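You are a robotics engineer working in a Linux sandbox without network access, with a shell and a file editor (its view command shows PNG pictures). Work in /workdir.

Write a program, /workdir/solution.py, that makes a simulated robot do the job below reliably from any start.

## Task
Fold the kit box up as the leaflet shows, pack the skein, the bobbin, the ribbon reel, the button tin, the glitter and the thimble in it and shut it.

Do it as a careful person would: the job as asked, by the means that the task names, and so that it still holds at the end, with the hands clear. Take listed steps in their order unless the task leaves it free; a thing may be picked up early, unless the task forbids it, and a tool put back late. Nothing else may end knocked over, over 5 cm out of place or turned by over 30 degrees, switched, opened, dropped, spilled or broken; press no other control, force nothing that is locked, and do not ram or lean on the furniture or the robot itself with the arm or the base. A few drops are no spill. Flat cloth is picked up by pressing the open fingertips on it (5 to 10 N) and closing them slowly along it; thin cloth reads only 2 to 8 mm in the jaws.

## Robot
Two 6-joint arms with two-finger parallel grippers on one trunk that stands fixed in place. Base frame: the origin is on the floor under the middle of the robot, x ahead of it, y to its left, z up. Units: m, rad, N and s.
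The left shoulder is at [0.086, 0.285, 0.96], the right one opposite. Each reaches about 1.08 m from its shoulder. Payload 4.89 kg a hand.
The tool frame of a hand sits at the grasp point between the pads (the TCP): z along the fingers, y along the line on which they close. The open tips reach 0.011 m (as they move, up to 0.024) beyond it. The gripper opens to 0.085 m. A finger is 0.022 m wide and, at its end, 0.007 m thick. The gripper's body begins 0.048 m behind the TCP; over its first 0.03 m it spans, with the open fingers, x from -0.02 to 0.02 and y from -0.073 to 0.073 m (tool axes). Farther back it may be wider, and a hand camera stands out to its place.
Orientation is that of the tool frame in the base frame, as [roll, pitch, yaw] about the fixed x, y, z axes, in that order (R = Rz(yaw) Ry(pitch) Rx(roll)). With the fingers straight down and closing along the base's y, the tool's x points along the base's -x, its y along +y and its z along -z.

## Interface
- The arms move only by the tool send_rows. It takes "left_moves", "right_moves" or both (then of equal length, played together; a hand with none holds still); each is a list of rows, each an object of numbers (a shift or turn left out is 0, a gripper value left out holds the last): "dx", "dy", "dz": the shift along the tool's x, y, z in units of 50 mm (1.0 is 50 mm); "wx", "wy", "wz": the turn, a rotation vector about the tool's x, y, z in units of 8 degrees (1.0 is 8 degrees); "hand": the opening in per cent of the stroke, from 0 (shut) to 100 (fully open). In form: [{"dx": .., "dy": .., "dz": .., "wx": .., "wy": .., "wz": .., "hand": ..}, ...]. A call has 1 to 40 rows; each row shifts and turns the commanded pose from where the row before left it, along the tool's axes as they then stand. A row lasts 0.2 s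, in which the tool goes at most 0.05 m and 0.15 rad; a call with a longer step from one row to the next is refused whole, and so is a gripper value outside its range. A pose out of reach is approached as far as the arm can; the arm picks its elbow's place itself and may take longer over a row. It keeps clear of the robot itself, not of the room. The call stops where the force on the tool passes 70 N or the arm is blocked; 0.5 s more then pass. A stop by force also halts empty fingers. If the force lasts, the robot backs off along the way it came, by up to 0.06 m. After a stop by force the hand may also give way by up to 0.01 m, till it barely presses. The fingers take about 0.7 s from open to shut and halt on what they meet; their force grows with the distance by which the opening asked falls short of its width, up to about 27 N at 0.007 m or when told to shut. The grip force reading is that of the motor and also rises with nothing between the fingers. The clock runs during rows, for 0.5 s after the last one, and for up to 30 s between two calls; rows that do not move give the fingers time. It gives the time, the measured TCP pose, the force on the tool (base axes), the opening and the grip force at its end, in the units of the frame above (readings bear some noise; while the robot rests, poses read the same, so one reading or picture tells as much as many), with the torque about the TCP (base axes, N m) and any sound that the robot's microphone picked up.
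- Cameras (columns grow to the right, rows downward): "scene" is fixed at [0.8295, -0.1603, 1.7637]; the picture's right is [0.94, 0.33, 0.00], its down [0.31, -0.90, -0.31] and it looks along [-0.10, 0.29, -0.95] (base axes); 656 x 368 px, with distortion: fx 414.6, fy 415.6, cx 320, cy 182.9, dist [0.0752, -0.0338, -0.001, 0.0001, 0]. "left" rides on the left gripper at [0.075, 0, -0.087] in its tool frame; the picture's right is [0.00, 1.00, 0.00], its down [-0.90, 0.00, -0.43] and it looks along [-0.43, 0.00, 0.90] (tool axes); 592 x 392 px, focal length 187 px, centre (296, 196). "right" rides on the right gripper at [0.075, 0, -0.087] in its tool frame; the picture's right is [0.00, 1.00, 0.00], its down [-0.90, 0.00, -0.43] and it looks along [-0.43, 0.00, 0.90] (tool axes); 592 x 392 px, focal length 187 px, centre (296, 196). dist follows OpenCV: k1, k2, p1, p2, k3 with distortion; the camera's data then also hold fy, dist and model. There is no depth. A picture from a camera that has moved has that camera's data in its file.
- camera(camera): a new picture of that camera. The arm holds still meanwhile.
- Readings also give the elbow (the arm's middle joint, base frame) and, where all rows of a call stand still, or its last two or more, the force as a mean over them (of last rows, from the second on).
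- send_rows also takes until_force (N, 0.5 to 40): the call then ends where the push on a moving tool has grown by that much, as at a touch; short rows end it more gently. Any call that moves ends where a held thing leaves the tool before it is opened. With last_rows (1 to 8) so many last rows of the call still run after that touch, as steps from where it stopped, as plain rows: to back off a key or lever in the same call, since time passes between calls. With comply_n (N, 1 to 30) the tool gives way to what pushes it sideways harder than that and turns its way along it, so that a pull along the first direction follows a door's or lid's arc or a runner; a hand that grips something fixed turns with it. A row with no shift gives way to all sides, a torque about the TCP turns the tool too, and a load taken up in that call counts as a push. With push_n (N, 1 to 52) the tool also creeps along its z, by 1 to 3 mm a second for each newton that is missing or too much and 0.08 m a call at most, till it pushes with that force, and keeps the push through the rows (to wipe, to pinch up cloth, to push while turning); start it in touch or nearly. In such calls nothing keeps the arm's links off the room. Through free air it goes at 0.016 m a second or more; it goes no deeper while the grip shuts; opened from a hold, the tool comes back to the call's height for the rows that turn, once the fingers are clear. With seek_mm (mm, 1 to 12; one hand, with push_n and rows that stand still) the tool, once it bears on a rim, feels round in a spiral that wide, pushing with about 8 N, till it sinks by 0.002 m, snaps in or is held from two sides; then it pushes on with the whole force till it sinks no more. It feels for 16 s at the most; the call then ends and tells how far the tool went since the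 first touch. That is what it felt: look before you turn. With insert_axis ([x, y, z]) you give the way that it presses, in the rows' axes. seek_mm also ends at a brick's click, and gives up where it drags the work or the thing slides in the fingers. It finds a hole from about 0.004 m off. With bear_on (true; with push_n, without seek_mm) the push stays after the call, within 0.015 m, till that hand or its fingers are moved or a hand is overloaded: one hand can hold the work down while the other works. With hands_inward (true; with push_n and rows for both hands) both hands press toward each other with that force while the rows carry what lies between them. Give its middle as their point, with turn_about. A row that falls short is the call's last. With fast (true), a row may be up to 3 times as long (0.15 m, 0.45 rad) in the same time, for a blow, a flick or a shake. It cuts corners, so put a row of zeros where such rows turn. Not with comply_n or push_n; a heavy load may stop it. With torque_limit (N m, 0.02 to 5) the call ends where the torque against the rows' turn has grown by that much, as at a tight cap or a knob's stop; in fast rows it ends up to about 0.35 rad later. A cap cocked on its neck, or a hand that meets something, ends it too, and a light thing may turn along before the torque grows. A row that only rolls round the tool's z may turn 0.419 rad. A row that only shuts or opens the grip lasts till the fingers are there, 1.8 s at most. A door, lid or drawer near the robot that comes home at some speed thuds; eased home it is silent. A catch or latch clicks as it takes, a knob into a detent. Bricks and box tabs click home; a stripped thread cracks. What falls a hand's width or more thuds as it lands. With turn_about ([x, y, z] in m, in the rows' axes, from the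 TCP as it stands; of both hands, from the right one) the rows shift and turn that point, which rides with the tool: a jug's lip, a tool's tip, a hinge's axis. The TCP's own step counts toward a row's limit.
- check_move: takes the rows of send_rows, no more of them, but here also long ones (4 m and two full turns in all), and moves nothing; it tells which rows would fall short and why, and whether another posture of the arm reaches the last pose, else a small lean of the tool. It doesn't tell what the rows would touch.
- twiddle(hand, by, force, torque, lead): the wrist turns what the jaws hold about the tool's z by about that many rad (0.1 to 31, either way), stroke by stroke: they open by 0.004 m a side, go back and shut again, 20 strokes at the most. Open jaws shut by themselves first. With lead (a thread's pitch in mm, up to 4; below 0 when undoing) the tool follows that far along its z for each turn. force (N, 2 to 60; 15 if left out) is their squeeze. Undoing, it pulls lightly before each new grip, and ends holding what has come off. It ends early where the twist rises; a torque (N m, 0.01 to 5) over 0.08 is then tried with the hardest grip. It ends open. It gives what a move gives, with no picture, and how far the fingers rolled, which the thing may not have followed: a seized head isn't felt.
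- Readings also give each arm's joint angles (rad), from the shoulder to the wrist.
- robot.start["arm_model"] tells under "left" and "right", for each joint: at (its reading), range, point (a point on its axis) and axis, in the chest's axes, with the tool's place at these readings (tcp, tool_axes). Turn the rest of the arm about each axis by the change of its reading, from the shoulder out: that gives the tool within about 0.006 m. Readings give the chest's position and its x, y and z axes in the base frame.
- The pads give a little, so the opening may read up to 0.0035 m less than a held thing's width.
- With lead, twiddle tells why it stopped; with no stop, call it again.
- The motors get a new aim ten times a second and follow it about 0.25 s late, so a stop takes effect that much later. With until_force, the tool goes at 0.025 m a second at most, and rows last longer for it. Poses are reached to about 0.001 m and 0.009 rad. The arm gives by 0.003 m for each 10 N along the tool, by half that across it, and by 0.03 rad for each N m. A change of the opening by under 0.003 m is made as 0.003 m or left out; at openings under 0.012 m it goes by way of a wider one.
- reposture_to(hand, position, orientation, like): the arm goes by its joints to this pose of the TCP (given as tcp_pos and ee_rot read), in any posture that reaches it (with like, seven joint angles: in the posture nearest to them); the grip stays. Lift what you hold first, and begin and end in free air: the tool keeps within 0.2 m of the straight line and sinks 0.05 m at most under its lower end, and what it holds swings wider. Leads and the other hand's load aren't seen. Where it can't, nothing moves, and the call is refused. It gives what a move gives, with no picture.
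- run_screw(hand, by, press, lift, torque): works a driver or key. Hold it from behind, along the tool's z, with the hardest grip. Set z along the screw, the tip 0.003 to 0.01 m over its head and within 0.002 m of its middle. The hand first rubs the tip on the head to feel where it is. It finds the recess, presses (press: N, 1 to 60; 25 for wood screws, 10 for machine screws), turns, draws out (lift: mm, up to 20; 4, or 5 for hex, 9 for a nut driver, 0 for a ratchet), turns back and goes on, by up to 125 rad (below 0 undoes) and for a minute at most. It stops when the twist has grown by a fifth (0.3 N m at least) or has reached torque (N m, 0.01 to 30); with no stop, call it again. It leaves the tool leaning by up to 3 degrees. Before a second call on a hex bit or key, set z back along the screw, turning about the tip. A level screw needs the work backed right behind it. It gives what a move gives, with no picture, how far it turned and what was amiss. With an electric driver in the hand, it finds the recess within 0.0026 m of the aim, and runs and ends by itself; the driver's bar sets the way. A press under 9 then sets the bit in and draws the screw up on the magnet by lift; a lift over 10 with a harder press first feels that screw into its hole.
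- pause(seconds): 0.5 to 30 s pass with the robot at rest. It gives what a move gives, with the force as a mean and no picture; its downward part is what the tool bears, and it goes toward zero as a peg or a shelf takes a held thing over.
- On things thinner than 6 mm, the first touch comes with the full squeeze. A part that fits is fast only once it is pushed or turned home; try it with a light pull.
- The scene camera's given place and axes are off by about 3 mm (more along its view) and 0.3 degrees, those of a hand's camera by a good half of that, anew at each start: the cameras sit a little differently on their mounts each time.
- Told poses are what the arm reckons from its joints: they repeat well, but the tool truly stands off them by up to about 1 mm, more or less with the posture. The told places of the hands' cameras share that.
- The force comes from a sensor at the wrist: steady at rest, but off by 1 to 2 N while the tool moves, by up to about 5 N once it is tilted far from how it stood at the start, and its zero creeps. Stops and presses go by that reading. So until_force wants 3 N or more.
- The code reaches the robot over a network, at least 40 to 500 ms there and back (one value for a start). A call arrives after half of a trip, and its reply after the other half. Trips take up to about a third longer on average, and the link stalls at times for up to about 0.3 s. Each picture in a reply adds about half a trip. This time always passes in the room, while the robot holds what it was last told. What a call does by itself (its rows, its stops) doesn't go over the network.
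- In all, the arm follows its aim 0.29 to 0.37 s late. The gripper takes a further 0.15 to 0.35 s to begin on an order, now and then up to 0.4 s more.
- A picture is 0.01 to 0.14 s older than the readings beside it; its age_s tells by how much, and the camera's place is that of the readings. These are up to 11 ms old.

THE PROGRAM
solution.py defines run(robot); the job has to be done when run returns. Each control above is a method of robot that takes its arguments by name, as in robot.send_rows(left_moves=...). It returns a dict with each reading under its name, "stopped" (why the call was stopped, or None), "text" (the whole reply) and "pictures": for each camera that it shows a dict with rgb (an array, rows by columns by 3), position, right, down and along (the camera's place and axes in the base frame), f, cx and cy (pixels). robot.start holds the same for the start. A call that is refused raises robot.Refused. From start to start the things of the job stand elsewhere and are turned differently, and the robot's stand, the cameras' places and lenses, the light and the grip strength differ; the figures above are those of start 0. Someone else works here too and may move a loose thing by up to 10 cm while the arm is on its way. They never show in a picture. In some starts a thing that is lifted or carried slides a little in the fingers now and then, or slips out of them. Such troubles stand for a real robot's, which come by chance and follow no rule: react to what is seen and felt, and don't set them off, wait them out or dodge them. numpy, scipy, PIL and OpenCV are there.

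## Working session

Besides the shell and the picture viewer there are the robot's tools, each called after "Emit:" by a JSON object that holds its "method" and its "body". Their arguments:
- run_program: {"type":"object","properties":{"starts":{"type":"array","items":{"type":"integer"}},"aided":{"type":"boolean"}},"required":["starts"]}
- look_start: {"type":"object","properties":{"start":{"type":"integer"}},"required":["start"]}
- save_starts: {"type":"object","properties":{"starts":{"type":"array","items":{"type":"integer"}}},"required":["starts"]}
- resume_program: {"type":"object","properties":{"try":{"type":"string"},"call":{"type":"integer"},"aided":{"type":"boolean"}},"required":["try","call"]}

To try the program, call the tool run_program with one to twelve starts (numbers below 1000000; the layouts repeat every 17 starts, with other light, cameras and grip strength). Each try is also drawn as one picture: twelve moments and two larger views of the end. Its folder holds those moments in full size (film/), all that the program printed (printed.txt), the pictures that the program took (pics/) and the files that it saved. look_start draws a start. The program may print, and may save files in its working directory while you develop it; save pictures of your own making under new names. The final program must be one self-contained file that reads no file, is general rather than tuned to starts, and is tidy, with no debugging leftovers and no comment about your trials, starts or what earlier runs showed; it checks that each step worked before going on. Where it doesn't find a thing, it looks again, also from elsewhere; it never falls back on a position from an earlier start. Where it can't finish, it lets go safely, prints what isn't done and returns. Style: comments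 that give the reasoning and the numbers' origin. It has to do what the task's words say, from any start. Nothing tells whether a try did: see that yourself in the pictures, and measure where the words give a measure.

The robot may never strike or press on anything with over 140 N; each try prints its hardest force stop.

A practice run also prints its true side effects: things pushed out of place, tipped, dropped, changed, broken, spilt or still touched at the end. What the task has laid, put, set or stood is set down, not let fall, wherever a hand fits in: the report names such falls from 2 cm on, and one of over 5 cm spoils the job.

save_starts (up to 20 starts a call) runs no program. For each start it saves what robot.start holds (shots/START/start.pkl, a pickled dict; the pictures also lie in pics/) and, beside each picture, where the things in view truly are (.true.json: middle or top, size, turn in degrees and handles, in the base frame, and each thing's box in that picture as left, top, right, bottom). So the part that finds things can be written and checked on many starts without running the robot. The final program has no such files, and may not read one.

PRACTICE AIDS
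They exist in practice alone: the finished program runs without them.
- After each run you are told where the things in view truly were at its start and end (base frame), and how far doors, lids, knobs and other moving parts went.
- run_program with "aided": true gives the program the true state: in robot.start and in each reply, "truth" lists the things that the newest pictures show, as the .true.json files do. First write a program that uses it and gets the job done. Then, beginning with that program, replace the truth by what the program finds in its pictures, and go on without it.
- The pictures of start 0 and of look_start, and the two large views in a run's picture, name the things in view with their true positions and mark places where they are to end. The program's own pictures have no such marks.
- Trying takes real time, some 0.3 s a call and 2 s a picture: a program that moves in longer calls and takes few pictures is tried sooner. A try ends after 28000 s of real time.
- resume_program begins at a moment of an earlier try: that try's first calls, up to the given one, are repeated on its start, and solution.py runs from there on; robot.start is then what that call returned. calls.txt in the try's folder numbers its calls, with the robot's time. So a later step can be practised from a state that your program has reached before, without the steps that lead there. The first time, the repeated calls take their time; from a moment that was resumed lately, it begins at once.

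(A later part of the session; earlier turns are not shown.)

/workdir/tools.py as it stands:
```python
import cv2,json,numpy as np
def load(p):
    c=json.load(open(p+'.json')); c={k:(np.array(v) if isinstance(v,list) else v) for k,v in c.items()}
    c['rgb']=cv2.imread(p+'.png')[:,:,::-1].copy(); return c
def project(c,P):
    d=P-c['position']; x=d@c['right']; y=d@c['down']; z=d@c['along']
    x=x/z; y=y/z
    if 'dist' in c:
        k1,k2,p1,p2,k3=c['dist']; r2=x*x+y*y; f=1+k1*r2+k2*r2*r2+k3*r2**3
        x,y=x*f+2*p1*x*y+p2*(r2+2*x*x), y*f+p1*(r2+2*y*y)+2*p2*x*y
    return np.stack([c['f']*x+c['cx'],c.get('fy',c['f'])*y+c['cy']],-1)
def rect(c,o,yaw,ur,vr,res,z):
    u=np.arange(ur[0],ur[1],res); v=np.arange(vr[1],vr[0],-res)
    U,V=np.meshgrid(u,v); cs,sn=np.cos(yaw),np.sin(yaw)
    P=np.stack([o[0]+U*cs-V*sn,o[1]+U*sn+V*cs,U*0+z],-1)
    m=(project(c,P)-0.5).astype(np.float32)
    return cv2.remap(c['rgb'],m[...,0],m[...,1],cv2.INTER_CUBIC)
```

```bash
cd /workdir; cat lib0.py
```

```text
import numpy as np, cv2, math, pickle
from scipy.spatial.transform import Rotation as Rot
np.set_printoptions(suppress=True,precision=1,linewidth=200)
def unit(v):
    v=np.asarray(v,float); return v/np.linalg.norm(v)
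def rot(axis,deg): return Rot.from_rotvec(unit(axis)*np.radians(deg)).as_matrix()
def tool(cam_deg,lean_to=0,lean=0):
    """fingers down, camera toward azimuth cam_deg; wrist leaning toward azimuth lean_to"""
    x=rot([0,0,1],cam_deg)[:,0]; z=np.array([0,0,-1.]); R=np.column_stack([x,np.cross(z,x),z])
    return rot(rot([0,0,1],lean_to)[:,1],lean)@R
def sin(d): return math.sin(math.radians(d))
def cos(d): return math.cos(math.radians(d))
class Bot:
    def __init__(s,robot,o=(0.626,0.231),yaw=13.2):
        s.r=robot; s.last=robot.start; s.o=np.array([o[0],o[1],0.74]); s.B=rot([0,0,1],yaw); s.n=0
        if 'left_tcp_pos' not in s.last: s.last=robot.pause(seconds=0.5)
        s.cmd={h:s.pose(h) for h in ('left','right')}
    def pose(s,h):
        R=Rot.from_euler('xyz',s.last[h+'_ee_rot']).as_matrix(); p=np.array(s.last[h+'_tcp_pos'])
        return s.B.T@(p-s.o)*1000, s.B.T@R
    def tip(s,h,off=(0,0,24)):
        p,R=s.pose(h); return p+R@np.array(off)
    def F(s,h): return s.B.T@np.array(s.last[h+'_ft_force'])
    def rows(s,p,R,p1,R1,step=40,turn=0.13):
        rv=Rot.from_matrix(R.T@R1).as_rotvec()
        n=max(1,math.ceil(np.linalg.norm(p1-p)/step),math.ceil(np.linalg.norm(rv)/turn))
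        out=[]
        for i in range(n):
            Ri=R@Rot.from_rotvec(rv*i/n).as_matrix()
            d=Ri.T@((p1-p)/n)/50; w=np.degrees(rv/n)/8
            out.append(dict(dx=d[0],dy=d[1],dz=d[2],wx=w[0],wy=w[1],wz=w[2]))
        return out
    def send(s,h,rows,end,**kw):
        for i in range(0,len(rows),40):
            s.last=s.r.send_rows(**{h+'_moves':[{k:float(v) for k,v in r.items()} for r in rows[i:i+40]]},**kw); s.n+=1
            if s.last['stopped']: break
        s.cmd[h]=s.pose(h) if s.last['stopped'] or 'push_n' in kw else end
        return s.last
    def say(s,h,tag='',off=(0,0,24)):
        ex=[l[:150] for l in s.last['text'].split('\n') if not l.startswith(('left','right','chest','time_s')) and 'as much as was asked' not in l]
        print(s.n,tag,h[0],'tip',s.tip(h,off),'F',s.F(h),'w',s.last[h+'_width'],'STOP' if s.last['stopped'] else '',ex or '')
    def path(s,h,pts,hand=None,step=40,off=(0,0,24),tag='',**kw):
        p,R=s.cmd[h]; rows=[]
        for q in pts:
            if isinstance(q,tuple) and len(q)==2: p1,R1=q
            else: p1,R1=q,R
            p1=np.array(p1,float)-R1@np.array(off,float)
            rows+=s.rows(p,R,p1,R1,step); p,R=p1,R1
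        if hand is not None: rows[0]['hand']=hand
        s.send(h,rows,(p,R),**kw)
        if tag is not None: s.say(h,tag,off)
    def go(s,h,p1,R1=None,**kw):
        s.path(h,[(p1,s.cmd[h][1] if R1 is None else R1)],**kw)
    def by(s,h,d,step=40,hand=None,tag='',**kw):
        p,R=s.cmd[h]; e=(p+np.array(d,float),R); rows=s.rows(p,R,*e,step)
        if hand is not None: rows[0]['hand']=hand
        s.send(h,rows,e,**kw)
        if tag is not None: s.say(h,tag)
    def look(s,c,only=None):
        r=s.r.camera(camera=c); s.n+=1
        T=r.get('truth') or []
        if isinstance(T,dict): T=T.get('things',T)
        out=[]
        for t in T:
            if 'now' in t and abs(t['now'])>0.6: out.append(f"{t['name'][8:]}={t['now']:.0f}")
            elif t['name']=='kit box': out.append(f"BOX {s.B.T@(np.array(t['centre'])-s.o)*1000} y{t['yaw']} t{t['tilt']}")
        print(s.n,'look',c,'; '.join(out)); return r
L,R='left','right'
V=lambda *a:np.array(a,float)
UP=V(0,0,1)
def az(v): return math.degrees(math.atan2(v[1],v[0]))
def reframe(b,o,yaw):
    W={h:(b.B@p+b.o*1000,b.B@Rr) for h,(p,Rr) in b.cmd.items()}
    b.o=np.array([o[0],o[1],0.74]); b.B=rot(UP,yaw)
    b.cmd={h:(b.B.T@(p-b.o*1000),b.B.T@Rr) for h,(p,Rr) in W.items()}
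def reloc(b,c='scene'):
    T=b.look(c)['truth']; T=T.get('things',T) if isinstance(T,dict) else T
    box=[t for t in T if t['name']=='kit box'][0]; A=[V(0,0)]; P=[V(*box['centre'][:2])]
    for t in T:
        k={'kit box right side':(0,91.5),'kit box left side':(0,-91.5),'kit box front wall':(86.5,0),'kit box back wall':(-86.5,0)}.get(t['name'])
        if k: A.append(V(*k)/1000); P.append(V(*t['pivot'][:2]))
    A=np.array(A); P=np.array(P); a=A-A.mean(0); p=P-P.mean(0)
    y=math.degrees(math.atan2((a[:,0]*p[:,1]-a[:,1]*p[:,0]).sum(),(a*p).sum())) if len(A)>2 else box['yaw']-90
    y=(y+box['yaw']-90)/2
    o=P.mean(0)-rot(UP,y)[:2,:2]@A.mean(0); reframe(b,o,y); print('frame',np.round(o*1000,1),round(y,2))
def reach(w): return 24-57.2+math.sqrt(57.5**2-(w/2-5.5)**2)
def wait(b,h,t): b.last=b.r.pause(seconds=t); b.n+=1; b.say(h,'held')
def hold(b,h,uv,Rt,z=3):
    drop=abs(Rt[2,0])*11+abs(Rt[2,1])*7
    b.path(h,[(V(*uv,90),Rt),(V(*uv,z+drop+6),Rt)],hand=0,tag=None)
    b.go(h,V(*uv,z+drop-12),step=9,tag='hold')
def up(b,h,z=110):
    p=b.cmd[h][0]+b.cmd[h][1]@V(0,0,24); b.go(h,V(p[0],p[1],z),tag=None)
def panel(H,out,r,t,face=0,n=UP): return H+r*(out*cos(t)+n*sin(t))+face*(n*cos(t)-out*sin(t))
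def pry(b,h,H,out,r,Rt,pen=7.5,to=50):
    off=V(0,0,24)-11*np.sign(Rt[:,0]@out)*V(1,0,0)
    E=panel(H,out,r,0); E[2]=0
    b.path(h,[(E+out*7+UP*80,Rt),E+out*7+UP*6],off=off,hand=0,tag=None)
    b.path(h,[E+out*6-UP*1.5,E+out*2-UP*1.5,E-out*pen-UP*1.5],step=4,off=off,tag='bite')
    b.path(h,[panel(H,out,r-pen,t,-2.5) for t in np.linspace(0,to,11)[1:]],off=off,tag='pry')
    return off
def over(b,h,H,out,r,off,t0,t1,rho,secs):
    P=[panel(H,out,r+8,52,-2),panel(H,out,r+10,t0)+V(0,0,-4),panel(H,out,r+10,t0)*V(1,1,0)+V(0,0,5)]
    for t in np.arange(t0,t1,7).tolist()+[t1]:
        q=panel(H,out,r,t,-1.5)-UP*(r-rho) if t<90 else panel(H,out,rho,t,-1.5)
        q[2]=max(q[2],4); P.append(q)
    b.path(h,P,off=off,step=20,tag='over'); wait(b,h,secs)
    b.path(h,[panel(H,out,rho,t,-2) for t in np.arange(t1,90,-15)]+[panel(H,out,rho,90,-25),panel(H,out,rho,90,-25)+UP*50],off=off,step=20,tag=None)
def side(b,h,s,Rt,u=0):
    H=V(u,s*91.5,1.5); out=V(0,s,0)
    off=pry(b,h,H,out,50.7,Rt); over(b,h,H,out,50.7,off,20,137,41,5)
def support(Rt,d):
    return 11*abs(Rt[:,0]@d)+7.5*abs(Rt[:,1]@d)
def ear(b,h,s,e,Rt,t1=150,secs=2):
    H=V(e*83,s*94,18); out=V(e,0,0); n=V(0,-s,0)
    def at(t,rho=38,gap=0):
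        m=-(n*cos(t)-out*sin(t)); return panel(H,out,rho,t,0,n)+m*(1.5+gap+support(Rt,m))
    b.path(h,[(at(0,gap=16)+UP*70,Rt),at(0,gap=16)],tag=None)
    b.path(h,[at(t) for t in np.arange(0,t1+1,10)],tag=f'ear{s}{e}',step=12)
    b.look(h)
    wait(b,h,secs)
    b.path(h,[at(t) for t in np.arange(t1,75,-20)]+[at(70),at(70)+UP*70],tag=None,step=25)
    b.look(h)
def hpath(b,h,pts,tag=''):
    """pts: (tcp,R,opening mm), one row each (split if long)"""
    p,Rr=b.cmd[h]; rows=[]
    for p1,R1,w in pts:
        rs=b.rows(p,Rr,p1,R1,30); rs[0]['hand']=min(100,max(0,w/0.85)); rows+=rs; p,Rr=p1,R1
    b.send(h,rows,(p,Rr)); b.say(h,tag)
def front(b,h,Rt,v=0):
    H=V(86.5,v,1.5); out=V(1,0,0); r=105.5
    off=V(0,-7*np.sign(Rt[:,1]@out),24)
    E=V(192,v,0); pen=4.5
    b.path(h,[(E+out*7+UP*80,Rt),E+out*7+UP*6],off=off,hand=0,tag=None)
    b.path(h,[E+out*6-UP*1.5,E+out*2-UP*1.5,E-out*pen-UP*1.5],step=4,off=off,tag='bite')
    b.path(h,[panel(H,out,r-pen,t,-2.5) for t in np.linspace(0,20,7)[1:]],off=off,tag='pry'); b.look(h)
    b.path(h,[panel(H,out,r-pen,t,-2.5) for t in np.linspace(20,42,6)[1:]],off=off,tag='pry'); b.look(h)
    b.path(h,[panel(H,out,r+8,42,-2),panel(H,out,r+10,18),V(202,v,6)],off=off,step=20,tag='out'); b.look(h)
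    b.path(h,[panel(H,out,r,t,-1.5)-UP*min(14,panel(H,out,r,t)[2]-5) for t in np.arange(12,98,6)],off=off,step=20,tag='up'); b.look(h)
    T=V(86.5,v,53)
    b.path(h,[panel(T,UP,42,t,-1.5,-out) for t in np.arange(20,81,10)],off=off,step=20,tag='over'); b.look(h)
    return off
def roll(b,h,Rt,v=0):
    def at(uB,z,w): return (V(uB+w/2,v,z+reach(w)),Rt,w)
    hpath(b,h,[at(52.5,61,w) for w in (12,20,28,36,44,44)],'open'); b.look(h)
    def down(be):
        u=83-36*cos(be)-1.5*sin(be)-3*be/90; return at(u,53-36*sin(be)+1.5*cos(be),90-u+3*cos(be))
    for grp in ((0,10,20,30),(38,46,54),(60,66,72),(78,84,90)):
        hpath(b,h,[down(be) for be in grp],f'down{grp[-1]}'); b.look(h)
    hpath(b,h,[(V(83.2,v,17+24),Rt,0)],'pinch'); wait(b,h,2); b.look(h)
    b.by(h,[0,0,0],hand=40); up(b,h); b.look(h)
def front(b,h,Rt,v=0):
    H=V(86.5,v,1.5); out=V(1,0,0); H1=V(140,v,1.5)
    off=V(0,-7*np.sign(Rt[:,1]@out),24)
    E=V(192,v,0); pen=7.5
    b.path(h,[(E+out*7+UP*80,Rt),E+out*7+UP*6],off=off,hand=0,tag=None)
    b.path(h,[E+out*6-UP*1.5,E+out*2-UP*1.5,E-out*pen-UP*1.5],step=4,off=off,tag='bite')
    b.path(h,[panel(H1,out,52-pen,t,-2.5) for t in np.linspace(0,30,7)[1:]],off=off,tag='pry'); b.look(h)
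    b.path(h,[panel(H1,out,52-pen,t,-2.5) for t in np.linspace(30,62,6)[1:]],off=off,tag='pry'); b.look(h)
    b.path(h,[panel(H1,out,60,62,-2),panel(H1,out,62,28),V(202,v,4)],off=off,step=20,tag='out'); b.look(h)
    r=102
    for ts in ((8,14,20,26,32),(38,44,50,56,62),(68,74,80,86,92,98,104)):
        b.path(h,[panel(H,out,r-(t>20)*3,t,-1.5)-UP*min(14,panel(H,out,r,t)[2]-5) for t in ts],off=off,step=20,tag='up'); b.look(h)
    T=V(86.5,v,53)
    b.path(h,[panel(T,UP,42,t,-1.5,-out) for t in np.arange(40,81,10)],off=off,step=20,tag='over'); b.look(h)
    return off
_look=Bot.look
def look2(s,c,only=('wall','left side','right side')):
    r=s.r.camera(camera=c); s.n+=1
    T=r.get('truth') or []; T=T.get('things',T) if isinstance(T,dict) else T
    out=[f"{t['name'][8:]}={t['now']:.0f}" for t in T if 'now' in t and abs(t['now'])>0.6 and any(o in t['name'] for o in s.only)]
    out+=[f"BOX {s.B.T@(np.array(t['centre'])-s.o)*1000} y{t['yaw']} t{t['tilt']}" for t in T if t['name']=='kit box']
    print(s.n,'  look',c,'; '.join(sorted(out))); return r
Bot.look=look2; Bot.only=('',)
def front(b,h,Rt,v=0):
    H=V(86.5,v,1.5); out=V(1,0,0); H1=V(140,v,1.5)
    off=V(0,-7*np.sign(Rt[:,1]@out),24)
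    E=V(192,v,0); pen=7.5
    b.path(h,[(E+out*7+UP*80,Rt),E+out*7+UP*6],off=off,hand=0,tag=None)
    b.path(h,[E+out*6-UP*1.5,E+out*2-UP*1.5,E-out*pen-UP*1.5],step=4,off=off,tag='bite')
    b.path(h,[panel(H1,out,52-pen,t,-2.5) for t in np.linspace(0,62,12)[1:]],off=off,tag='pry')
    b.path(h,[panel(H1,out,60,62,-2),panel(H1,out,62,28),V(202,v,4)],off=off,step=20,tag='out')
    r=102; T=V(86.5,v,53)
    b.path(h,[panel(H,out,r-(t>20)*3,t,-1.5)-UP*min(14,panel(H,out,r,t)[2]-5) for t in range(8,105,6)]+[panel(T,UP,42,t,-1.5,-out) for t in np.arange(40,81,10)],off=off,step=20,tag='over'); b.look(h)
    return off
def side(b,h,s,Rt,u=0,t1=156):
    H=V(u,s*91.5,1.5); out=V(0,s,0)
    off=pry(b,h,H,out,50.7,Rt); over(b,h,H,out,50.7,off,20,t1,41,5)
def over(b,h,H,out,r,off,t0,t1,rho,secs):
    P=[panel(H,out,r+8,52,-2),panel(H,out,r+10,t0)+V(0,0,-4),panel(H,out,r+10,t0)*V(1,1,0)+V(0,0,5)]
    for t in np.arange(t0,t1,7).tolist()+[t1]:
        q=panel(H,out,r,t,-1.5)-UP*(r-rho) if t<90 else panel(H,out,rho,t,-1.5)
        q[2]=max(q[2],4); P.append(q)
    b.path(h,P,off=off,step=20,tag='over'); b.look(h); wait(b,h,secs-1)
    b.path(h,[panel(H,out,rho,t,-2) for t in np.arange(t1,100,-15)]+[panel(H,out,rho,95,-20),panel(H,out,rho,95,-20)+UP*50],off=off,step=20,tag=None)
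def ear(b,h,s,e,Rt,t1=150,secs=2,t0=-30):
    H=V(e*83,s*92.5,18); out=V(e,0,0); n=V(0,-s,0)
    def at(t,rho=38,gap=0):
        m=-(n*cos(t)-out*sin(t)); return panel(H,out,rho,t,0,n)+m*(1.5+gap+support(Rt,m))
    b.path(h,[(at(t0,gap=8)+UP*70,Rt),at(t0,gap=8)]+[at(t) for t in np.arange(t0,t1+1,12)],tag=f'ear{s}{e}',step=30)
    wait(b,h,secs)
    b.path(h,[at(t) for t in np.arange(t1,75,-20)]+[at(70),at(70)+UP*70],tag=None,step=25)
STATE=None
_init=Bot.__init__
def init2(s,robot,*a,**k):
    _init(s,robot,*a,**k)
    if STATE:
        extra=s.last is not robot.start
        s.n=STATE['n']+extra; s.o=np.array(STATE['o']); s.B=np.array(STATE['B']); s.cmd={h:(np.array(p),np.array(r)) for h,(p,r) in STATE['cmd'].items()}
def keep(s):
    open('state.txt','a').write(repr(dict(n=s.n,o=s.o.tolist(),B=s.B.tolist(),cmd={h:(p.tolist(),r.tolist()) for h,(p,r) in s.cmd.items()}))+'\n')
Bot.__init__=init2
def wrap(name):
    f=getattr(Bot,name)
    def g(s,*a,**k):
        r=f(s,*a,**k); keep(s); return r
    setattr(Bot,name,g)
wrap('send'); wrap('look')
_wait=wait
def wait(b,h,t): _wait(b,h,t); keep(b)
def side(b,h,s,Rt,u=0,t1=172):
    H=V(u,s*91.5,1.5); out=V(0,s,0)
    off=pry(b,h,H,out,50.7,Rt); over(b,h,H,out,50.7,off,20,t1,43,5)
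def side(b,h,s,Rt,u=0,t1=164):
    H=V(u,s*91.5,1.5); out=V(0,s,0)
    off=pry(b,h,H,out,50.7,Rt); over(b,h,H,out,50.7,off,20,t1,43,5)
def ear(b,h,s,e,cam,t1=140,secs=2,t0=-40):
    H=V(e*83,s*91.5,9); out=V(e,0,0); n=V(0,-s,0)
    def at(t,rho=40,gap=0,z=0):
        m=-(n*cos(t)-out*sin(t)); Rt=tool(cam,az(m),np.interp(t,[0,100],[4,11]))
        return (panel(H,out,rho,t,0,n)+m*(1.5+gap+support(Rt,m))+UP*z,Rt)
    b.path(h,[at(t0,gap=8,z=75),at(t0,gap=8)]+[at(t) for t in np.arange(t0,t1+1,15)],tag=f'ear{s}{e}',step=30)
    b.look(h)
    wait(b,h,secs)
    b.path(h,[at(t) for t in np.arange(t1,75,-20)]+[at(65),at(65,z=75)],tag=None,step=25)
def roll2(b,A,B_):
    off=V(0,7*np.sign(tool(90)[0,1]),24)
    b.path(A,[(V(47,0,57),tool(90,150,8))],step=10,tag='lean'); b.look(A)
    Rr=tool(180,-90,30); offr=V(0,7*np.sign(-Rr[2,1]),24)
    b.path(B_,[V(-30,-50,85),(V(30,-70,90),Rr),V(81,-32,80)],tag='round')
    for z in (54,48,42):
        b.path(B_,[V(80,-28,z)],off=offr,step=5,tag=f'z{z}'); b.look(A)
    def c(be,rho=37,deep=2.):
        Hh=V(80,0,53.5)
        return Hh+rho*V(-cos(be),0,-sin(be))+(1.5-deep)*V(-sin(be),0,cos(be))
    for grp in ((5,15,25),(35,45),(55,65),(75,82),(90,),):
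        b.path(A,[(c(be,38),tool(90,170,8+be/8)) for be in grp],off=off,step=10,tag=f'b{grp[-1]}'); b.say(B_); b.look(A)
    b.by(A,[3,0,0],tag='more'); b.look(A)
    b.by(A,[3,0,0],tag='more'); b.look(A)
def roll3(b,A,B_,v=-10):
    off=V(-11,0,24)
    b.path(A,[(V(46,v,58),tool(135,180,8)),(V(46,v,57),tool(180,180,15))],step=10,tag='lean'); b.look(A)
    Rr=tool(180,-90,30); offr=V(0,7*np.sign(-Rr[2,1]),24); Rs=tool(130,-90,30)
    b.path(B_,[V(-30,-90,85),(V(30,-110,90),Rr),V(94,v-50,80),V(95,v,70)],tag='round')
    for u,z in ((93,57),(88,51),(84,46),(81,42)):
        b.path(B_,[V(u,v,z)],off=offr,step=4,tag=f'z{z}'); b.look(A)
    def c(be,rho=37,deep=2.):
        Hh=V(80,v,53.5+3*max(0,be-60)/30)
        return Hh+rho*V(-cos(be),0,-sin(be))+(1.5-deep)*V(-sin(be),0,cos(be))
    def down(*grp):
        b.path(A,[(c(be,40),tool(180,180,15+be/9)) for be in grp],off=off,step=10,tag=f'b{grp[-1]}'); b.say(B_); b.look(A)
    down(5,15,25); down(35,45,55)
    b.path(B_,[(V(83,v,44),Rs)],off=offr,tag='rolled'); b.look(A)
    down(65,72); down(80,85); down(90)
    b.by(A,[3,0,0],tag='more'); b.look(A)
    b.path(B_,[(V(83,v,43),Rr)],off=offr,tag='flat'); b.look(A)
    b.by(A,[2,0,-2],tag='more'); b.look(A)
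    b.by(B_,[-1,0,-4],tag='more'); b.look(A)
    b.by(A,[-25,0,0],tag='away'); b.look(A)
    b.by(B_,[0,0,40],tag='away'); b.look(A)
def side(b,h,s,Rt,u=0,t1=168):
    H=V(u,s*91.5,1.5); out=V(0,s,0)
    off=pry(b,h,H,out,50.7,Rt); over(b,h,H,out,50.7,off,20,t1,43,5)
def ear(b,h,s,e,cam,t1=162,secs=3,t0=-48):
    H=V(e*83,s*91.5,9); out=V(e,0,0); n=V(0,-s,0)
    def at(t,rho=40,gap=0,z=0):
        m=-(n*cos(t)-out*sin(t)); Rt=tool(cam,az(m),np.interp(t,[0,100],[4,11]))
        return (panel(H,out,rho,t,0,n)+m*(1.5+gap+support(Rt,m))+UP*z,Rt)
    b.path(h,[at(t0,gap=8,z=75),at(t0,gap=8)]+[at(t) for t in np.arange(t0,t1+1,15)],tag=f'ear{s}{e}',step=30)
    b.look(h)
    wait(b,h,secs)
    b.path(h,[at(t) for t in np.arange(t1,85,-20)]+[at(72),at(72,z=75)],tag=None,step=25)
def front(b,h,Rt,v=0):
    H=V(86.5,v,1.5); out=V(1,0,0); H1=V(140,v,1.5)
    off=V(-11*np.sign(Rt[:,0]@out),0,24)
    E=V(192,v,0); pen=7.5
    b.path(h,[(E+out*7+UP*80,Rt),E+out*7+UP*6],off=off,hand=0,tag=None)
    b.path(h,[E+out*6-UP*1.5,E+out*2-UP*1.5,E-out*pen-UP*1.5],step=4,off=off,tag='bite')
    b.path(h,[panel(H1,out,52-pen,t,-2.5) for t in np.linspace(0,62,12)[1:]],off=off,tag='pry')
    b.path(h,[panel(H1,out,60,62,-2),panel(H1,out,62,28),V(202,v,4)],off=off,step=20,tag='out')
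    r=102; T=V(86.5,v,53)
    b.path(h,[panel(H,out,r-(t>20)*3,t,-1.5)-UP*min(14,panel(H,out,r,t)[2]-5) for t in range(8,105,6)]+[panel(T,UP,42,t,-1.5,-out) for t in np.arange(40,81,10)],off=off,step=20,tag='over'); b.look(h)
    return off
def roll4(b,A,B_,v=0):
    off=V(-11,0,24)
    b.path(A,[(V(48,v,58),tool(180,180,15))],step=10,tag='lean'); b.look(A)
    Rr=tool(180,-90,30); offr=V(0,7*np.sign(-Rr[2,1]),24); Rs=tool(130,-90,30)
    b.path(B_,[V(-30,-100,75),(V(30,-120,90),Rr),V(86,v-50,80),V(86,v,70)],tag='round')
    for u,z in ((85,52),(84,43)):
        b.path(B_,[V(u,v,z)],off=offr,step=5,tag=f'z{z}'); b.look(A)
    def c(be,rho=37,deep=2.):
        Hh=V(80,v,53.5+3*max(0,be-60)/30)
        return Hh+rho*V(-cos(be),0,-sin(be))+(1.5-deep)*V(-sin(be),0,cos(be))
    def down(*grp):
        b.path(A,[(c(be,40),tool(180,180,15+be/9)) for be in grp],off=off,step=10,tag=f'b{grp[-1]}'); b.say(B_); b.look(A)
    down(5,15,25); down(35,45,55); wait(b,A,2)
    b.path(B_,[(V(84,v,44),Rs)],off=offr,tag='rolled'); b.look(A)
    down(65,72); down(80,85); down(90)
    b.by(A,[2,0,0],tag='more'); b.look(A)
    b.path(B_,[(V(83,v,42),tool(160,-90,30))],off=offr,tag='half'); b.look(A)
    b.path(B_,[(V(82,v,40),Rr)],off=offr,tag='flat'); b.look(A)
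    b.by(A,[2,0,-2],tag='more'); b.look(A)
def roll5(b,A,B_,v=15,w=-25):
    off=V(-11,0,24)
    b.path(A,[(V(48,v,58),tool(180,180,18))],step=10,tag='lean'); b.look(A)
    Rr=tool(180,-90,30); offr=V(0,-7,24); Rs=tool(130,-90,30)
    b.path(B_,[V(-35,-35,75),(V(20,-110,100),Rs),V(92,w-50,85),V(92,w,70)],tag='round')
    b.path(B_,[V(86,w,52),V(84,w,40)],off=offr,step=5,tag='press'); b.look(A)
    def c(be,rho=37,deep=2.):
        Hh=V(80.5,v,56)
        return Hh+rho*V(-cos(be),0,-sin(be))+(1.5-deep)*V(-sin(be),0,cos(be))
    def down(*grp):
        b.path(A,[(c(be,42),tool(180,180,18+be/9)) for be in grp],off=off,step=10,tag=f'b{grp[-1]}'); b.say(B_); b.look(A)
    down(5,15,25); down(35,45,55); down(65,72); down(80,85); down(90)
    b.by(A,[3,0,-2],tag='more'); b.look(A)
    b.path(B_,[(V(83,w,39),tool(155,-90,30))],off=offr,tag='half'); b.look(A)
    b.path(B_,[(V(82,w,37),Rr)],off=offr,tag='flat'); b.look(A)
    b.by(A,[2,0,-2],tag='more'); b.look(A)
    b.by(A,[-25,0,0],tag='away'); b.look(A)
    b.by(B_,[0,0,50],tag='away'); b.look(A)
def roll6(b,A,B_,v=8,w=-17):
    off=V(-11,0,24)
    b.path(A,[(V(48,v,58),tool(180,180,20))],step=10,tag='lean')
    Rr=tool(180,-90,30); offr=V(0,-7,24); Rs=tool(130,-90,30)
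    b.path(B_,[V(-35,-35,75),(V(20,-110,100),Rs),V(92,w-50,85),V(92,w,70)],tag='round')
    b.path(B_,[V(86,w,52),V(83,w,34)],off=offr,step=6,tag='press'); b.look(A)
    def c(be,rho=37,deep=2.):
        Hh=V(80.5,v,54)
        return Hh+rho*V(-cos(be),0,-sin(be))+(1.5-deep)*V(-sin(be),0,cos(be))
    b.path(A,[(c(be,42+be/20),tool(180,180,20+be/7)) for be in range(5,70,10)],off=off,step=10,tag='b65'); b.say(B_); b.look(A)
    for u,z in ((68,14),(73,17),(77,19),(81,21),(84,22),(87,22)):
        b.path(A,[V(u,v,z)],off=off,step=5,tag=f'u{u}'); b.say(B_); b.look(A)
    b.path(A,[V(84,v,12)],off=off,step=3,tag='drag'); b.look(A)
    b.path(B_,[(V(81,w,34),Rr)],off=offr,tag='flat'); b.look(A)
    b.by(A,[-25,0,3],tag='away'); b.look(A)
    b.by(B_,[0,0,60],tag='away'); b.look(A)
def both(b,pts,offs,tag='',step=10):
    """pts: list of {hand:(tip,R)}"""
    cur=dict(b.cmd); rows={L:[],R:[]}
    for P in pts:
        nxt={h:((np.array(P[h][0],float)-P[h][1]@offs[h],P[h][1]) if h in P else cur[h]) for h in (L,R)}
        n=max(len(b.rows(*cur[h],*nxt[h],step)) for h in (L,R))
        for h in (L,R):
            (p,Ra),(p1,R1)=cur[h],nxt[h]; rv=Rot.from_matrix(Ra.T@R1).as_rotvec()
            for i in range(n):
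                d=(Ra@Rot.from_rotvec(rv*i/n).as_matrix()).T@((p1-p)/n)/50; w=np.degrees(rv/n)/8
                rows[h].append(dict(zip(('dx','dy','dz','wx','wy','wz'),map(float,[*d,*w]))))
        cur=nxt
    b.last=b.r.send_rows(left_moves=rows[L],right_moves=rows[R]); b.n+=1
    b.cmd={h:b.pose(h) for h in (L,R)} if b.last['stopped'] else cur
    keep(b); b.say(L,tag,offs[L]); b.say(R,tag,offs[R])
def roll7(b,A,B_,v=-6,w=-11):
    off=V(-11,0,24)
    b.path(A,[(V(48,v,58),tool(180,180,22))],step=10,tag='lean')
    Rr=tool(180,-90,30); offr=V(0,-7,24); Rs=tool(130,-90,30)
    b.path(B_,[V(-35,-35,75),(V(20,-120,100),Rs),V(92,w-50,85),V(92,w,70)],tag='round')
    b.path(B_,[V(86,w,52),V(83,w,34)],off=offr,step=6,tag='press'); b.look(A)
    def c(be,rho=37,deep=2.):
        Hh=V(80.5,v,54)
        return Hh+rho*V(-cos(be),0,-sin(be))+(1.5-deep)*V(-sin(be),0,cos(be))
    b.path(A,[(c(be,42+be/20),tool(180,180,22+be/7)) for be in range(5,70,10)],off=off,step=10,tag='b65'); b.say(B_); b.look(A)
    Ra=b.cmd[A][1]; offs={A:off,B_:offr}
    for u,z,ub in ((68,14,80),(73,17,78),(77,19,77),(81,21,76),(84,22,75),(87,22,74),(89,21,73)):
        both(b,[{A:(V(u,v,z),Ra),B_:(V(ub,w,34),Rs)}],offs,f'u{u}',5); b.look(A)
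    both(b,[{A:(V(84,v,12),Ra),B_:(V(78,w,34),Rs)}],offs,'drag',3); b.look(A)
    b.path(B_,[(V(79,w,34),Rr)],off=offr,tag='flat'); b.look(A)
    both(b,[{A:(V(55,v,17),Ra),B_:(V(84,w,34),Rr)}],offs,'away',10); b.look(A)
    b.by(B_,[0,0,60],tag='away'); b.look(A)
def flap(b,h,H,out,r,Rt,t1,secs=4):
    off=pry(b,h,H,out,r,Rt,pen=7)
    P=[panel(H,out,r+8,52,-2),panel(H,out,r+10,20)+V(0,0,-4),panel(H,out,r+10,20)*V(1,1,0)+V(0,0,4)]
    rho=r-9
    for t in np.arange(20,t1,7).tolist()+[t1]:
        q=panel(H,out,r,t,-1.5)-UP*(r-rho) if t<90 else panel(H,out,rho,t,-1.5)
        q[2]=max(q[2],4); P.append(q)
    b.path(h,P,off=off,step=20,tag='over'); b.look(h); wait(b,h,secs)
    b.path(h,[panel(H,out,rho,t,-2) for t in np.arange(t1,100,-15)]+[panel(H,out,rho,95,-20),panel(H,out,rho,95,-20)+UP*60],off=off,step=20,tag=None); b.look(h)
def lift(b,h,f=71,top=92,v=25):
    Hb=V(-86.5,v,1.5)
    def at(phi,dep=22):
        lean=np.interp(phi,[0,92],[f-90,50]); d=V(sin(lean),0,cos(lean))
        K=panel(Hb,V(-1,0,0),214.5,phi)
        return (K+d*(42.5-dep),tool(90,0,lean))
    b.path(h,[at(0,-50),at(0)],hand=40,tag='at flap')
    b.by(h,[0,0,0],hand=0,tag='grip')
    for grp in ((5,10,15,20,25,30),(36,42,48,54,60),(66,72,78,84,top)):
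        b.path(h,[at(p) for p in grp],step=25,tag=f'phi{grp[-1]}'); b.look(h)
    wait(b,h,3); b.look('scene')
    b.path(h,[at(p) for p in (84,76,68)],step=25,tag='back'); b.look(h)
    b.by(h,[0,0,0],hand=50,tag='open')
    b.path(h,[at(68,-50)],tag='off'); b.look(h)
def lift(b,h,s,top=95):
    Hb=V(-86.5,s*87,1.5)
    def at(phi,z=16):
        lean=phi-35; K=panel(Hb,V(-1,0,0),138,phi,16)
        return (K+V(sin(lean),0,cos(lean))*(z-16),tool(180,0,lean))
    b.path(h,[at(0,90),at(0)],hand=40,tag='at wing')
    b.by(h,[0,0,0],hand=0,tag='grip')
    for grp in ((5,10,15,20,25,30),(36,42,48,54,60),(66,72,78,84,top)):
        b.path(h,[at(p) for p in grp],step=25,tag=f'phi{grp[-1]}'); b.look(h)
    wait(b,h,3); b.look('scene')
    b.path(h,[at(p) for p in (84,76,68,60,52,45)],step=25,tag='back'); b.look(h)
    b.by(h,[0,0,0],hand=50,tag='open')
    b.path(h,[at(45,100)],tag='off'); b.look(h)
def shut(b,h,v=20):
    Rt=tool(90); off=V(0,7*np.sign(Rt[0,1]),24); Hb=V(-86.5,v,1.5); Hl=V(-86.5,v,53); m=V(-1,0,0)
    b.path(h,[(V(-310,v,220),Rt),V(-310,v,75)],off=off,hand=0,tag='behind'); b.look(h)
    b.path(h,[panel(Hb,m,216,p)-UP*22 for p in range(30,91,6)],off=off,step=25,tag='p90'); b.look(h)
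    for grp in ((96,102,110,118),(126,134,142),(150,156),(162,),(168,),(174,),(180,),(182,)):
        b.path(h,[panel(Hl,m,140,p,-1.5) for p in grp],off=off,step=15,tag=f'p{grp[-1]}'); b.look(R)
def shut(b,X,Y,vx=45,vy=-35,f0=71):
    Rt=tool(90); off=V(0,7*np.sign(Rt[0,1]),24); Hb=V(-86.5,vx,1.5); Hl=V(-86.5,vx,53); m=V(-1,0,0)
    b.path(X,[(V(-310,vx,220),Rt),V(-310,vx,75)]+[panel(Hb,m,216,p)-UP*22 for p in range(30,91,6)]+[panel(Hl,m,140,p,-1.5) for p in (96,102,110,118,126,134)],off=off,hand=0,step=25,tag='p134'); b.look(Y)
    Ry=tool(0,-60,22)
    b.path(Y,[V(100,-45,80),V(150,-80,110),(V(150,vy,140),Ry)],tag='free'); b.look(Y)
    b.path(X,[(panel(Hl,m,120,142,-1.5),tool(90,120,10)),(panel(Hl,m,90,152,-1.5),tool(90,120,22))],off=off,step=15,tag='p152'); b.look(Y)
    offy=V(-11,0,24); Hy=V(-86.5,vy,53)
    def at(e,f,r=22,gap=0):
        K=panel(Hy,-m,163,e); return panel(K,-m,r,e-f,1.5+gap)
    b.path(Y,[at(28,f0,gap=25),at(28,f0),at(24,f0+3)],off=offy,step=12,tag='on flap'); b.look(Y)
    Rb=tool(90,120,10)
    b.path(X,[panel(Hl,m,70,152,-25),(V(-105,10,85),Rb),V(-105,10,40),V(-89,10,40)],off=off,step=20,tag='backstop'); b.look(Y)
    for grp in (((21,80),(19,90)),((18,97),(17,103)),((14,103),),((11,103),),((9,100),)):
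        b.path(Y,[at(e,f,r=22 if e>12 else 20) for e,f in grp],off=offy,step=8,tag=f'tuck{grp[-1]}',); b.say(X); b.look(Y)
    b.by(Y,[25,0,5],tag='let go'); b.look(Y); wait(b,Y,2); b.look(Y)
    b.path(Y,[V(105,vy,120),V(50,vy,120),V(50,vy,80)],tag='above')
    for z in (66,58,54,52):
        b.path(Y,[V(50,vy,z+2)],step=8,tag=f'z{z}'); b.look(Y)
    wait(b,Y,3)
    b.by(Y,[0,0,50],tag='up'); b.look(Y)
    b.by(X,[-25,0,0],tag='away'); b.by(X,[-20,0,60],tag=None); b.look(X); b.look(Y); wait(b,Y,10); b.look(Y); b.look(X)
def tuck(b,X,Y,vx=15,vy=-10,f0=71,a=42):
    Rx=tool(90,150,18); off=V(0,7*np.sign(tool(90)[0,1]),24); Hl=V(-86.5,vx,53); m=V(-1,0,0)
    def lid(a,e):
        n=V(-sin(e),0,cos(e)); return (panel(Hl,-m,a,e,1.5+support(Rx,n)),Rx)
    b.path(X,[lid(90,28),lid(60,23),lid(a,19)],step=15,tag='slid'); wait(b,X,1); b.look(Y)
    offy=V(-11,0,24); Hy=V(-86.5,vy,53); Ry=tool(0,-50,22)
    def at(e,f,r=31,gap=0):
        K=panel(Hy,-m,163,e); return (panel(K,-m,r,e-f,1.5+gap),Ry)
    b.path(Y,[at(19,f0,gap=25)],off=offy,step=22,tag='near flap'); wait(b,Y,1); b.look(Y)
    for f in (80,92,104):
        b.path(Y,[at(19,f)],off=offy,step=8,tag=f'f{f}'); wait(b,Y,1); b.say(X); b.look(Y)
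    for e in (15,11,7):
        b.path(X,[lid(a,e)],step=3,tag=f'e{e}'); b.say(Y); b.look(Y)
    b.by(Y,[25,0,5],tag='let go'); wait(b,X,1); b.look(Y)
    for e in (3,0,-3):
        b.path(X,[lid(a,e)],step=3,tag=f'e{e}'); b.look(Y)
    b.path(X,[lid(80,-2),lid(130,-1.5)],step=15,tag='slid'); wait(b,X,5); b.look(Y)
    b.by(X,[0,0,8],step=2,tag='up'); b.look(Y)
    b.by(X,[0,0,50],step=8,tag='up'); b.look(Y); wait(b,X,10); b.look(Y); b.look(X)
def shut2(b,X,Y,vx=0,vy=-5,a=55):
    Rt=tool(90); off=V(0,7*np.sign(Rt[0,1]),24); Hb=V(-86.5,vx,1.5); Hl=V(-86.5,vx,53); m=V(-1,0,0)
    def lid(a,e,lean=15): return (panel(Hl,-m,a,e,1.5),tool(90,180,lean))
    def eps():
        t=b.tip(X,off)-Hl; return math.degrees(math.atan2(t[2],t[0])-math.asin(1.5/math.hypot(t[0],t[2])))
    b.path(X,[(V(-310,vx,220),Rt),V(-310,vx,75)]+[panel(Hb,m,216,p)-UP*22 for p in range(30,91,6)]+[lid(140,84,3),lid(140,76,7),lid(135,66,11),lid(110,55),lid(80,46),lid(a,39)],off=off,hand=0,step=20,tag='e39'); b.look(Y)
    Ry=tool(0,-30,14); offy=V(-11,0,24)
    b.path(Y,[V(100,-35,70),V(150,-60,90),(V(150,vy,75),Ry)],tag='free'); b.look(Y)
    b.path(X,[lid(a,e,12) for e in (34,29,24,18)],off=off,step=6,tag='e19'); print(eps()); b.look(Y)
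    b.path(Y,[V(112,vy,63),V(90,vy,63),V(73.5,vy,61)],off=offy,step=8,tag='pushed'); b.say(X,'',off); print(eps()); b.look(Y)
    for e in (13,8,4):
        b.path(X,[lid(a,e,10)],off=off,step=3,tag=f'e{e}'); print(eps()); b.say(Y,'',offy); b.look(Y)
        if eps()<11: break
    b.by(Y,[30,0,5],tag='let go'); b.say(X,'',off); b.look(Y)
    for e in (2,-3,-6):
        b.path(X,[lid(a,e,8)],off=off,step=3,tag=f'e{e}'); print(eps()); b.look(Y)
        if eps()<0.5: break
    wait(b,X,4)
    b.by(X,[0,0,20],step=4,tag='up'); b.look(Y)
    b.by(X,[0,0,50],step=20,tag='up'); b.look(Y); wait(b,X,10); b.look(Y); b.look(X)
def shut3(b,X,Y,vx=50,vy=-25,f0=71):
    Rt=tool(90); off=V(0,7*np.sign(Rt[0,1]),24); Hb=V(-86.5,vx,1.5); Hl=V(-86.5,vx,53); m=V(-1,0,0)
    def lid(a,e,lean=0): return (panel(Hl,-m,a,e,1.5+11*sin(lean)),tool(90,90,lean))
    b.path(X,[(V(-310,vx,220),Rt),V(-310,vx,75)]+[panel(Hb,m,216,p)-UP*22 for p in range(30,91,6)]+[lid(140,e,(90-e)*0.4) for e in (84,76,66,56,48,41)],off=off,hand=0,step=20,tag='e41'); b.look(Y)
    b.path(Y,[V(100,-35,70),V(150,-70,110),(V(130,vy-40,170),tool(-90))],tag='free'); b.look(Y)
    b.path(X,[lid(140,e,22) for e in (35,29)],off=off,step=8,tag='e29'); b.look(Y)
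    Hy=V(-86.5,vy,53)
    def strad(U,D,lift=0):
        d=D-U; w=np.linalg.norm(d); Rr=tool(-90,0,math.degrees(math.atan2(-d[2],d[0])))
        return ((U+D)/2-Rr[:,2]*reach(w)+UP*lift,Rr,w)
    def at(e,f,r=23,p=42,lift=0):
        K=panel(Hy,-m,163,e); return strad(panel(Hy,-m,163-p,e,1.5),panel(K,-m,r,e-f,1.5),lift)
    hpath(b,Y,[at(28,f0,lift=45),at(28,f0,lift=45),at(28,f0,lift=25),at(28,f0,lift=10),at(28,f0),at(25,f0+3),at(22,f0+7)],'on corner'); b.look(Y)
    Rb=tool(180,180,8)
    b.path(X,[(lid(140,29,22)[0]+V(-10,10,25),tool(90,90,22)),(V(-60,vx+30,130),tool(135,120,15)),(V(-125,vy,90),Rb)],tag='behind')
    b.path(X,[V(-112,vy,38),V(-104,vy,38),V(-97,vy,38)],off=(0,0,reach(70)),hand=82,step=10,tag='backstop'); b.look(Y)
    for grp in (((20,84),(19,92)),((18,98),(18,104)),((15,104),(12,104)),((9,104,20),)):
        hpath(b,Y,[at(*g) for g in grp],f'tuck{grp[-1]}'); b.say(X); b.look(Y)
    for e,D in ((6,V(84,vy,60)),(3,V(90,vy,59)),(0,V(94,vy,58)),(-1.5,V(94,vy,57))):
        hpath(b,Y,[strad(panel(Hy,-m,121,e,1.5),D)],f'e{e}'); b.say(X); b.look(Y)
    wait(b,Y,5)
    b.by(Y,[0,0,10],step=3,tag='up'); b.look(Y)
    b.by(Y,[0,0,50],tag='up'); b.look(Y)
    b.by(X,[-25,0,0],step=5,tag='away'); b.by(X,[-20,0,60],tag=None); b.look(X); b.look(Y); wait(b,Y,15); b.look(Y); b.look(X)
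```

```bash
cd /workdir; tail -n +440 runs/019_start0/solution.py 2>/dev/null | tail -40; echo ------; ls runs; for r in 020 021 022 023 024 025 030; do echo "== $r"; d=$(ls -d runs/$r*); awk '/^def run/,0' $d/solution.py; done; echo == 019;  awk '/^def run/,0' runs/019_start0/solution.py
```

```text
------
002_start0
003_start0
004_start0
005_start0
006_start0
007_start0
008_start0
009_start0
010_start0
011_start0
012_start0
013_start0
014_start0
015_start0
016_start0
017_start0
018_start0
019_start0
020_start0
021_start0
022_start0
023_start0
024_start0
025_start0
026_start0
027_start0
028_start0
029_start0
030_start0
== 020
def run(robot):
    b=Bot(robot)
    b.only=('wall','side','front ear')
    roll5(b,L,R)
== 021
def run(robot):
    b=Bot(robot)
    b.only=('wall',)
    roll6(b,L,R)
== 022
def run(robot):
    b=Bot(robot)
    b.only=('wall',)
    roll7(b,L,R)
== 023
def run(robot):
    b=Bot(robot); b.only=('wing','flap','lid','back')
    b.go(R,[84,-150,150],tag=None); b.path(L,[V(30,0,120),(V(-150,40,150),tool(135,100,20))],tag=None)
    reloc(b,'scene')
    b.go(R,[-235,-170,130],tool(-90),tag=None)
    hold(b,L,(-205,25),tool(80,70,22))
    flap(b,R,V(-235,-87,1.5),V(0,-1,0),42.5,tool(-90),160)
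    b.go(R,[-370,-20,100],tool(0),tag=None)
    flap(b,R,V(-301,0,1.5),V(-1,0,0),42.5,tool(0,-90,10),130)
    up(b,L,120); b.go(L,[-235,160,120],tool(90),tag=None)
    b.go(R,[-210,-25,110],tool(-90,-80,22),tag=None)
    hold(b,R,(-210,-20),tool(-90,-80,22))
    flap(b,L,V(-235,87,1.5),V(0,1,0),42.5,tool(90),160)
    up(b,R,130); b.look(R); b.look('scene')
== 024
def run(robot):
    b=Bot(robot); b.only=('wing','flap','lid','back')
    reframe(b,(0.599,0.161),0.8)
    b.go(R,[0,-45,130],tool(-90,-90,25),tag=None)
    hold(b,R,(0,-30),tool(-90,-90,25))
    b.go(L,[-310,25,120],tool(90),tag=None)
    lift(b,L)
    b.look('scene')
== 025
def run(robot):
    b=Bot(robot); b.only=('wing','flap','lid','back')
    reframe(b,(0.599,0.161),0.8)
    hold(b,R,(-200,-20),tool(-90,-60,25))
    b.go(L,[-340,20,100],tool(180),tag=None)
    H=V(-301,20,1.5); out=V(-1,0,0); off=V(-11,0,24)
    b.path(L,[V(-325,20,22)]+[panel(H,out,33.5,t,-1.5) for t in range(70,169,7)],off=off,step=20,tag='over'); b.look(L); wait(b,L,4)
    b.path(L,[panel(H,out,33.5,t,-2) for t in np.arange(160,100,-15)]+[panel(H,out,33.5,95,-20),panel(H,out,33.5,95,-20)+UP*80],off=off,step=20,tag=None); b.look(L)
    up(b,R,130); b.go(R,[-260,-130,130],tool(180,180,20),tag=None)
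    b.go(L,[-100,120,140],tool(135,100,15),tag=None)
    reloc(b,'scene')
    hold(b,L,(0,35),tool(90,100,20))
    lift(b,R,-1)
    up(b,L,140); b.go(L,[-250,140,220],tool(90),tag=None)
    b.go(R,[96,-80,130],tool(180,-90,45),tag=None)
    b.path(R,[V(96,-30,70),V(96,-25,48)],hand=0,step=8,tag='front hold')
    shut(b,L)
    b.by(L,[0,0,60]); b.look(R); wait(b,L,3); b.look(R); b.look('scene')
== 030
def run(robot):
    b=Bot(robot); b.only=('wing','flap','lid','back wall')
    shut3(b,L,R)
    b.look('scene')
== 019
def run(robot):
    b=Bot(robot)
    hold(b,L,(0,35),tool(135,150,20))
    side(b,R,-1,tool(-90))
    b.look(R)
    b.go(L,[-60,60,220],tag=None)
    Rg=tool(180,-90,0)
    b.path(R,[(V(-30,-91,100),Rg),V(-30,-91,24)],hand=45,tag=None)
    b.by(R,[0,0,0],hand=0,tag='grip')
    p,Rr=b.cmd[R]; Q=rot(UP,-13.2); d=b.B.T@V(-30,-75,0)
    b.path(R,[(Q@p+d,Q@Rr)],off=(0,0,0),step=15,tag='moved')
    b.by(R,[0,0,0],hand=45,tag=None)
    up(b,R)
    reloc(b,R)
    hold(b,R,(0,-30),tool(-135,-120,20))
    side(b,L,1,tool(90))
    b.look(L)
    ear(b,L,1,1,90)
    ear(b,L,1,-1,90); b.look(L)
    b.go(L,[-60,120,130],tag=None)
    up(b,R); b.go(R,[-20,-160,130],tool(-90,-90,5),tag=None)
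    hold(b,L,(0,30),tool(135,120,20))
    ear(b,R,-1,1,-90)
    ear(b,R,-1,-1,-90)
    b.go(R,[-60,-120,130],tool(-135,-130,25),tag=None)
    up(b,L); b.go(L,[190,40,130],tool(180),tag=None)
    reloc(b,L)
    hold(b,R,(-35,-35),tool(-120,-120,28))
    front(b,L,tool(180))
    b.only=('wall','side','front ear')
    roll4(b,L,R)
```

```bash
cd /workdir; python3 lay.py
```

```text
0 [0.626, 0.231] 13.0 ([0.735, 0.502], 2.0) 7
1 [0.568, 0.358] -4.0 None 6
2 [0.621, 0.357] 9.0 None 6
3 [0.58, 0.221] 13.0 ([0.575, 0.493], 1.0) 7
4 [0.645, 0.358] -4.0 ([0.783, 0.642], 4.0) 7
5 [0.651, -0.152] -37.0 ([0.895, 0.031], -51.0) 7
6 [0.659, 0.279] -11.0 ([0.718, 0.532], -4.0) 7
7 [0.685, -0.117] -31.0 ([0.92, 0.065], -43.0) 7
8 [0.616, 0.268] 1.0 ([0.755, 0.626], 9.0) 7
9 [0.608, 0.242] 1.0 ([0.737, 0.572], 8.0) 7
10 [0.677, -0.132] -11.0 None 6
11 [0.549, 0.365] 11.0 None 6
12 [0.639, 0.273] 7.0 ([0.747, 0.59], 11.0) 7
13 [0.631, -0.159] -78.0 None 6
14 [0.65, 0.323] -5.0 ([0.613, 0.632], -11.0) 7
15 [0.655, 0.314] 7.0 ([0.789, 0.584], 5.0) 7
16 [0.617, 0.22] 27.0 ([0.645, 0.545], -1.0) 7
```

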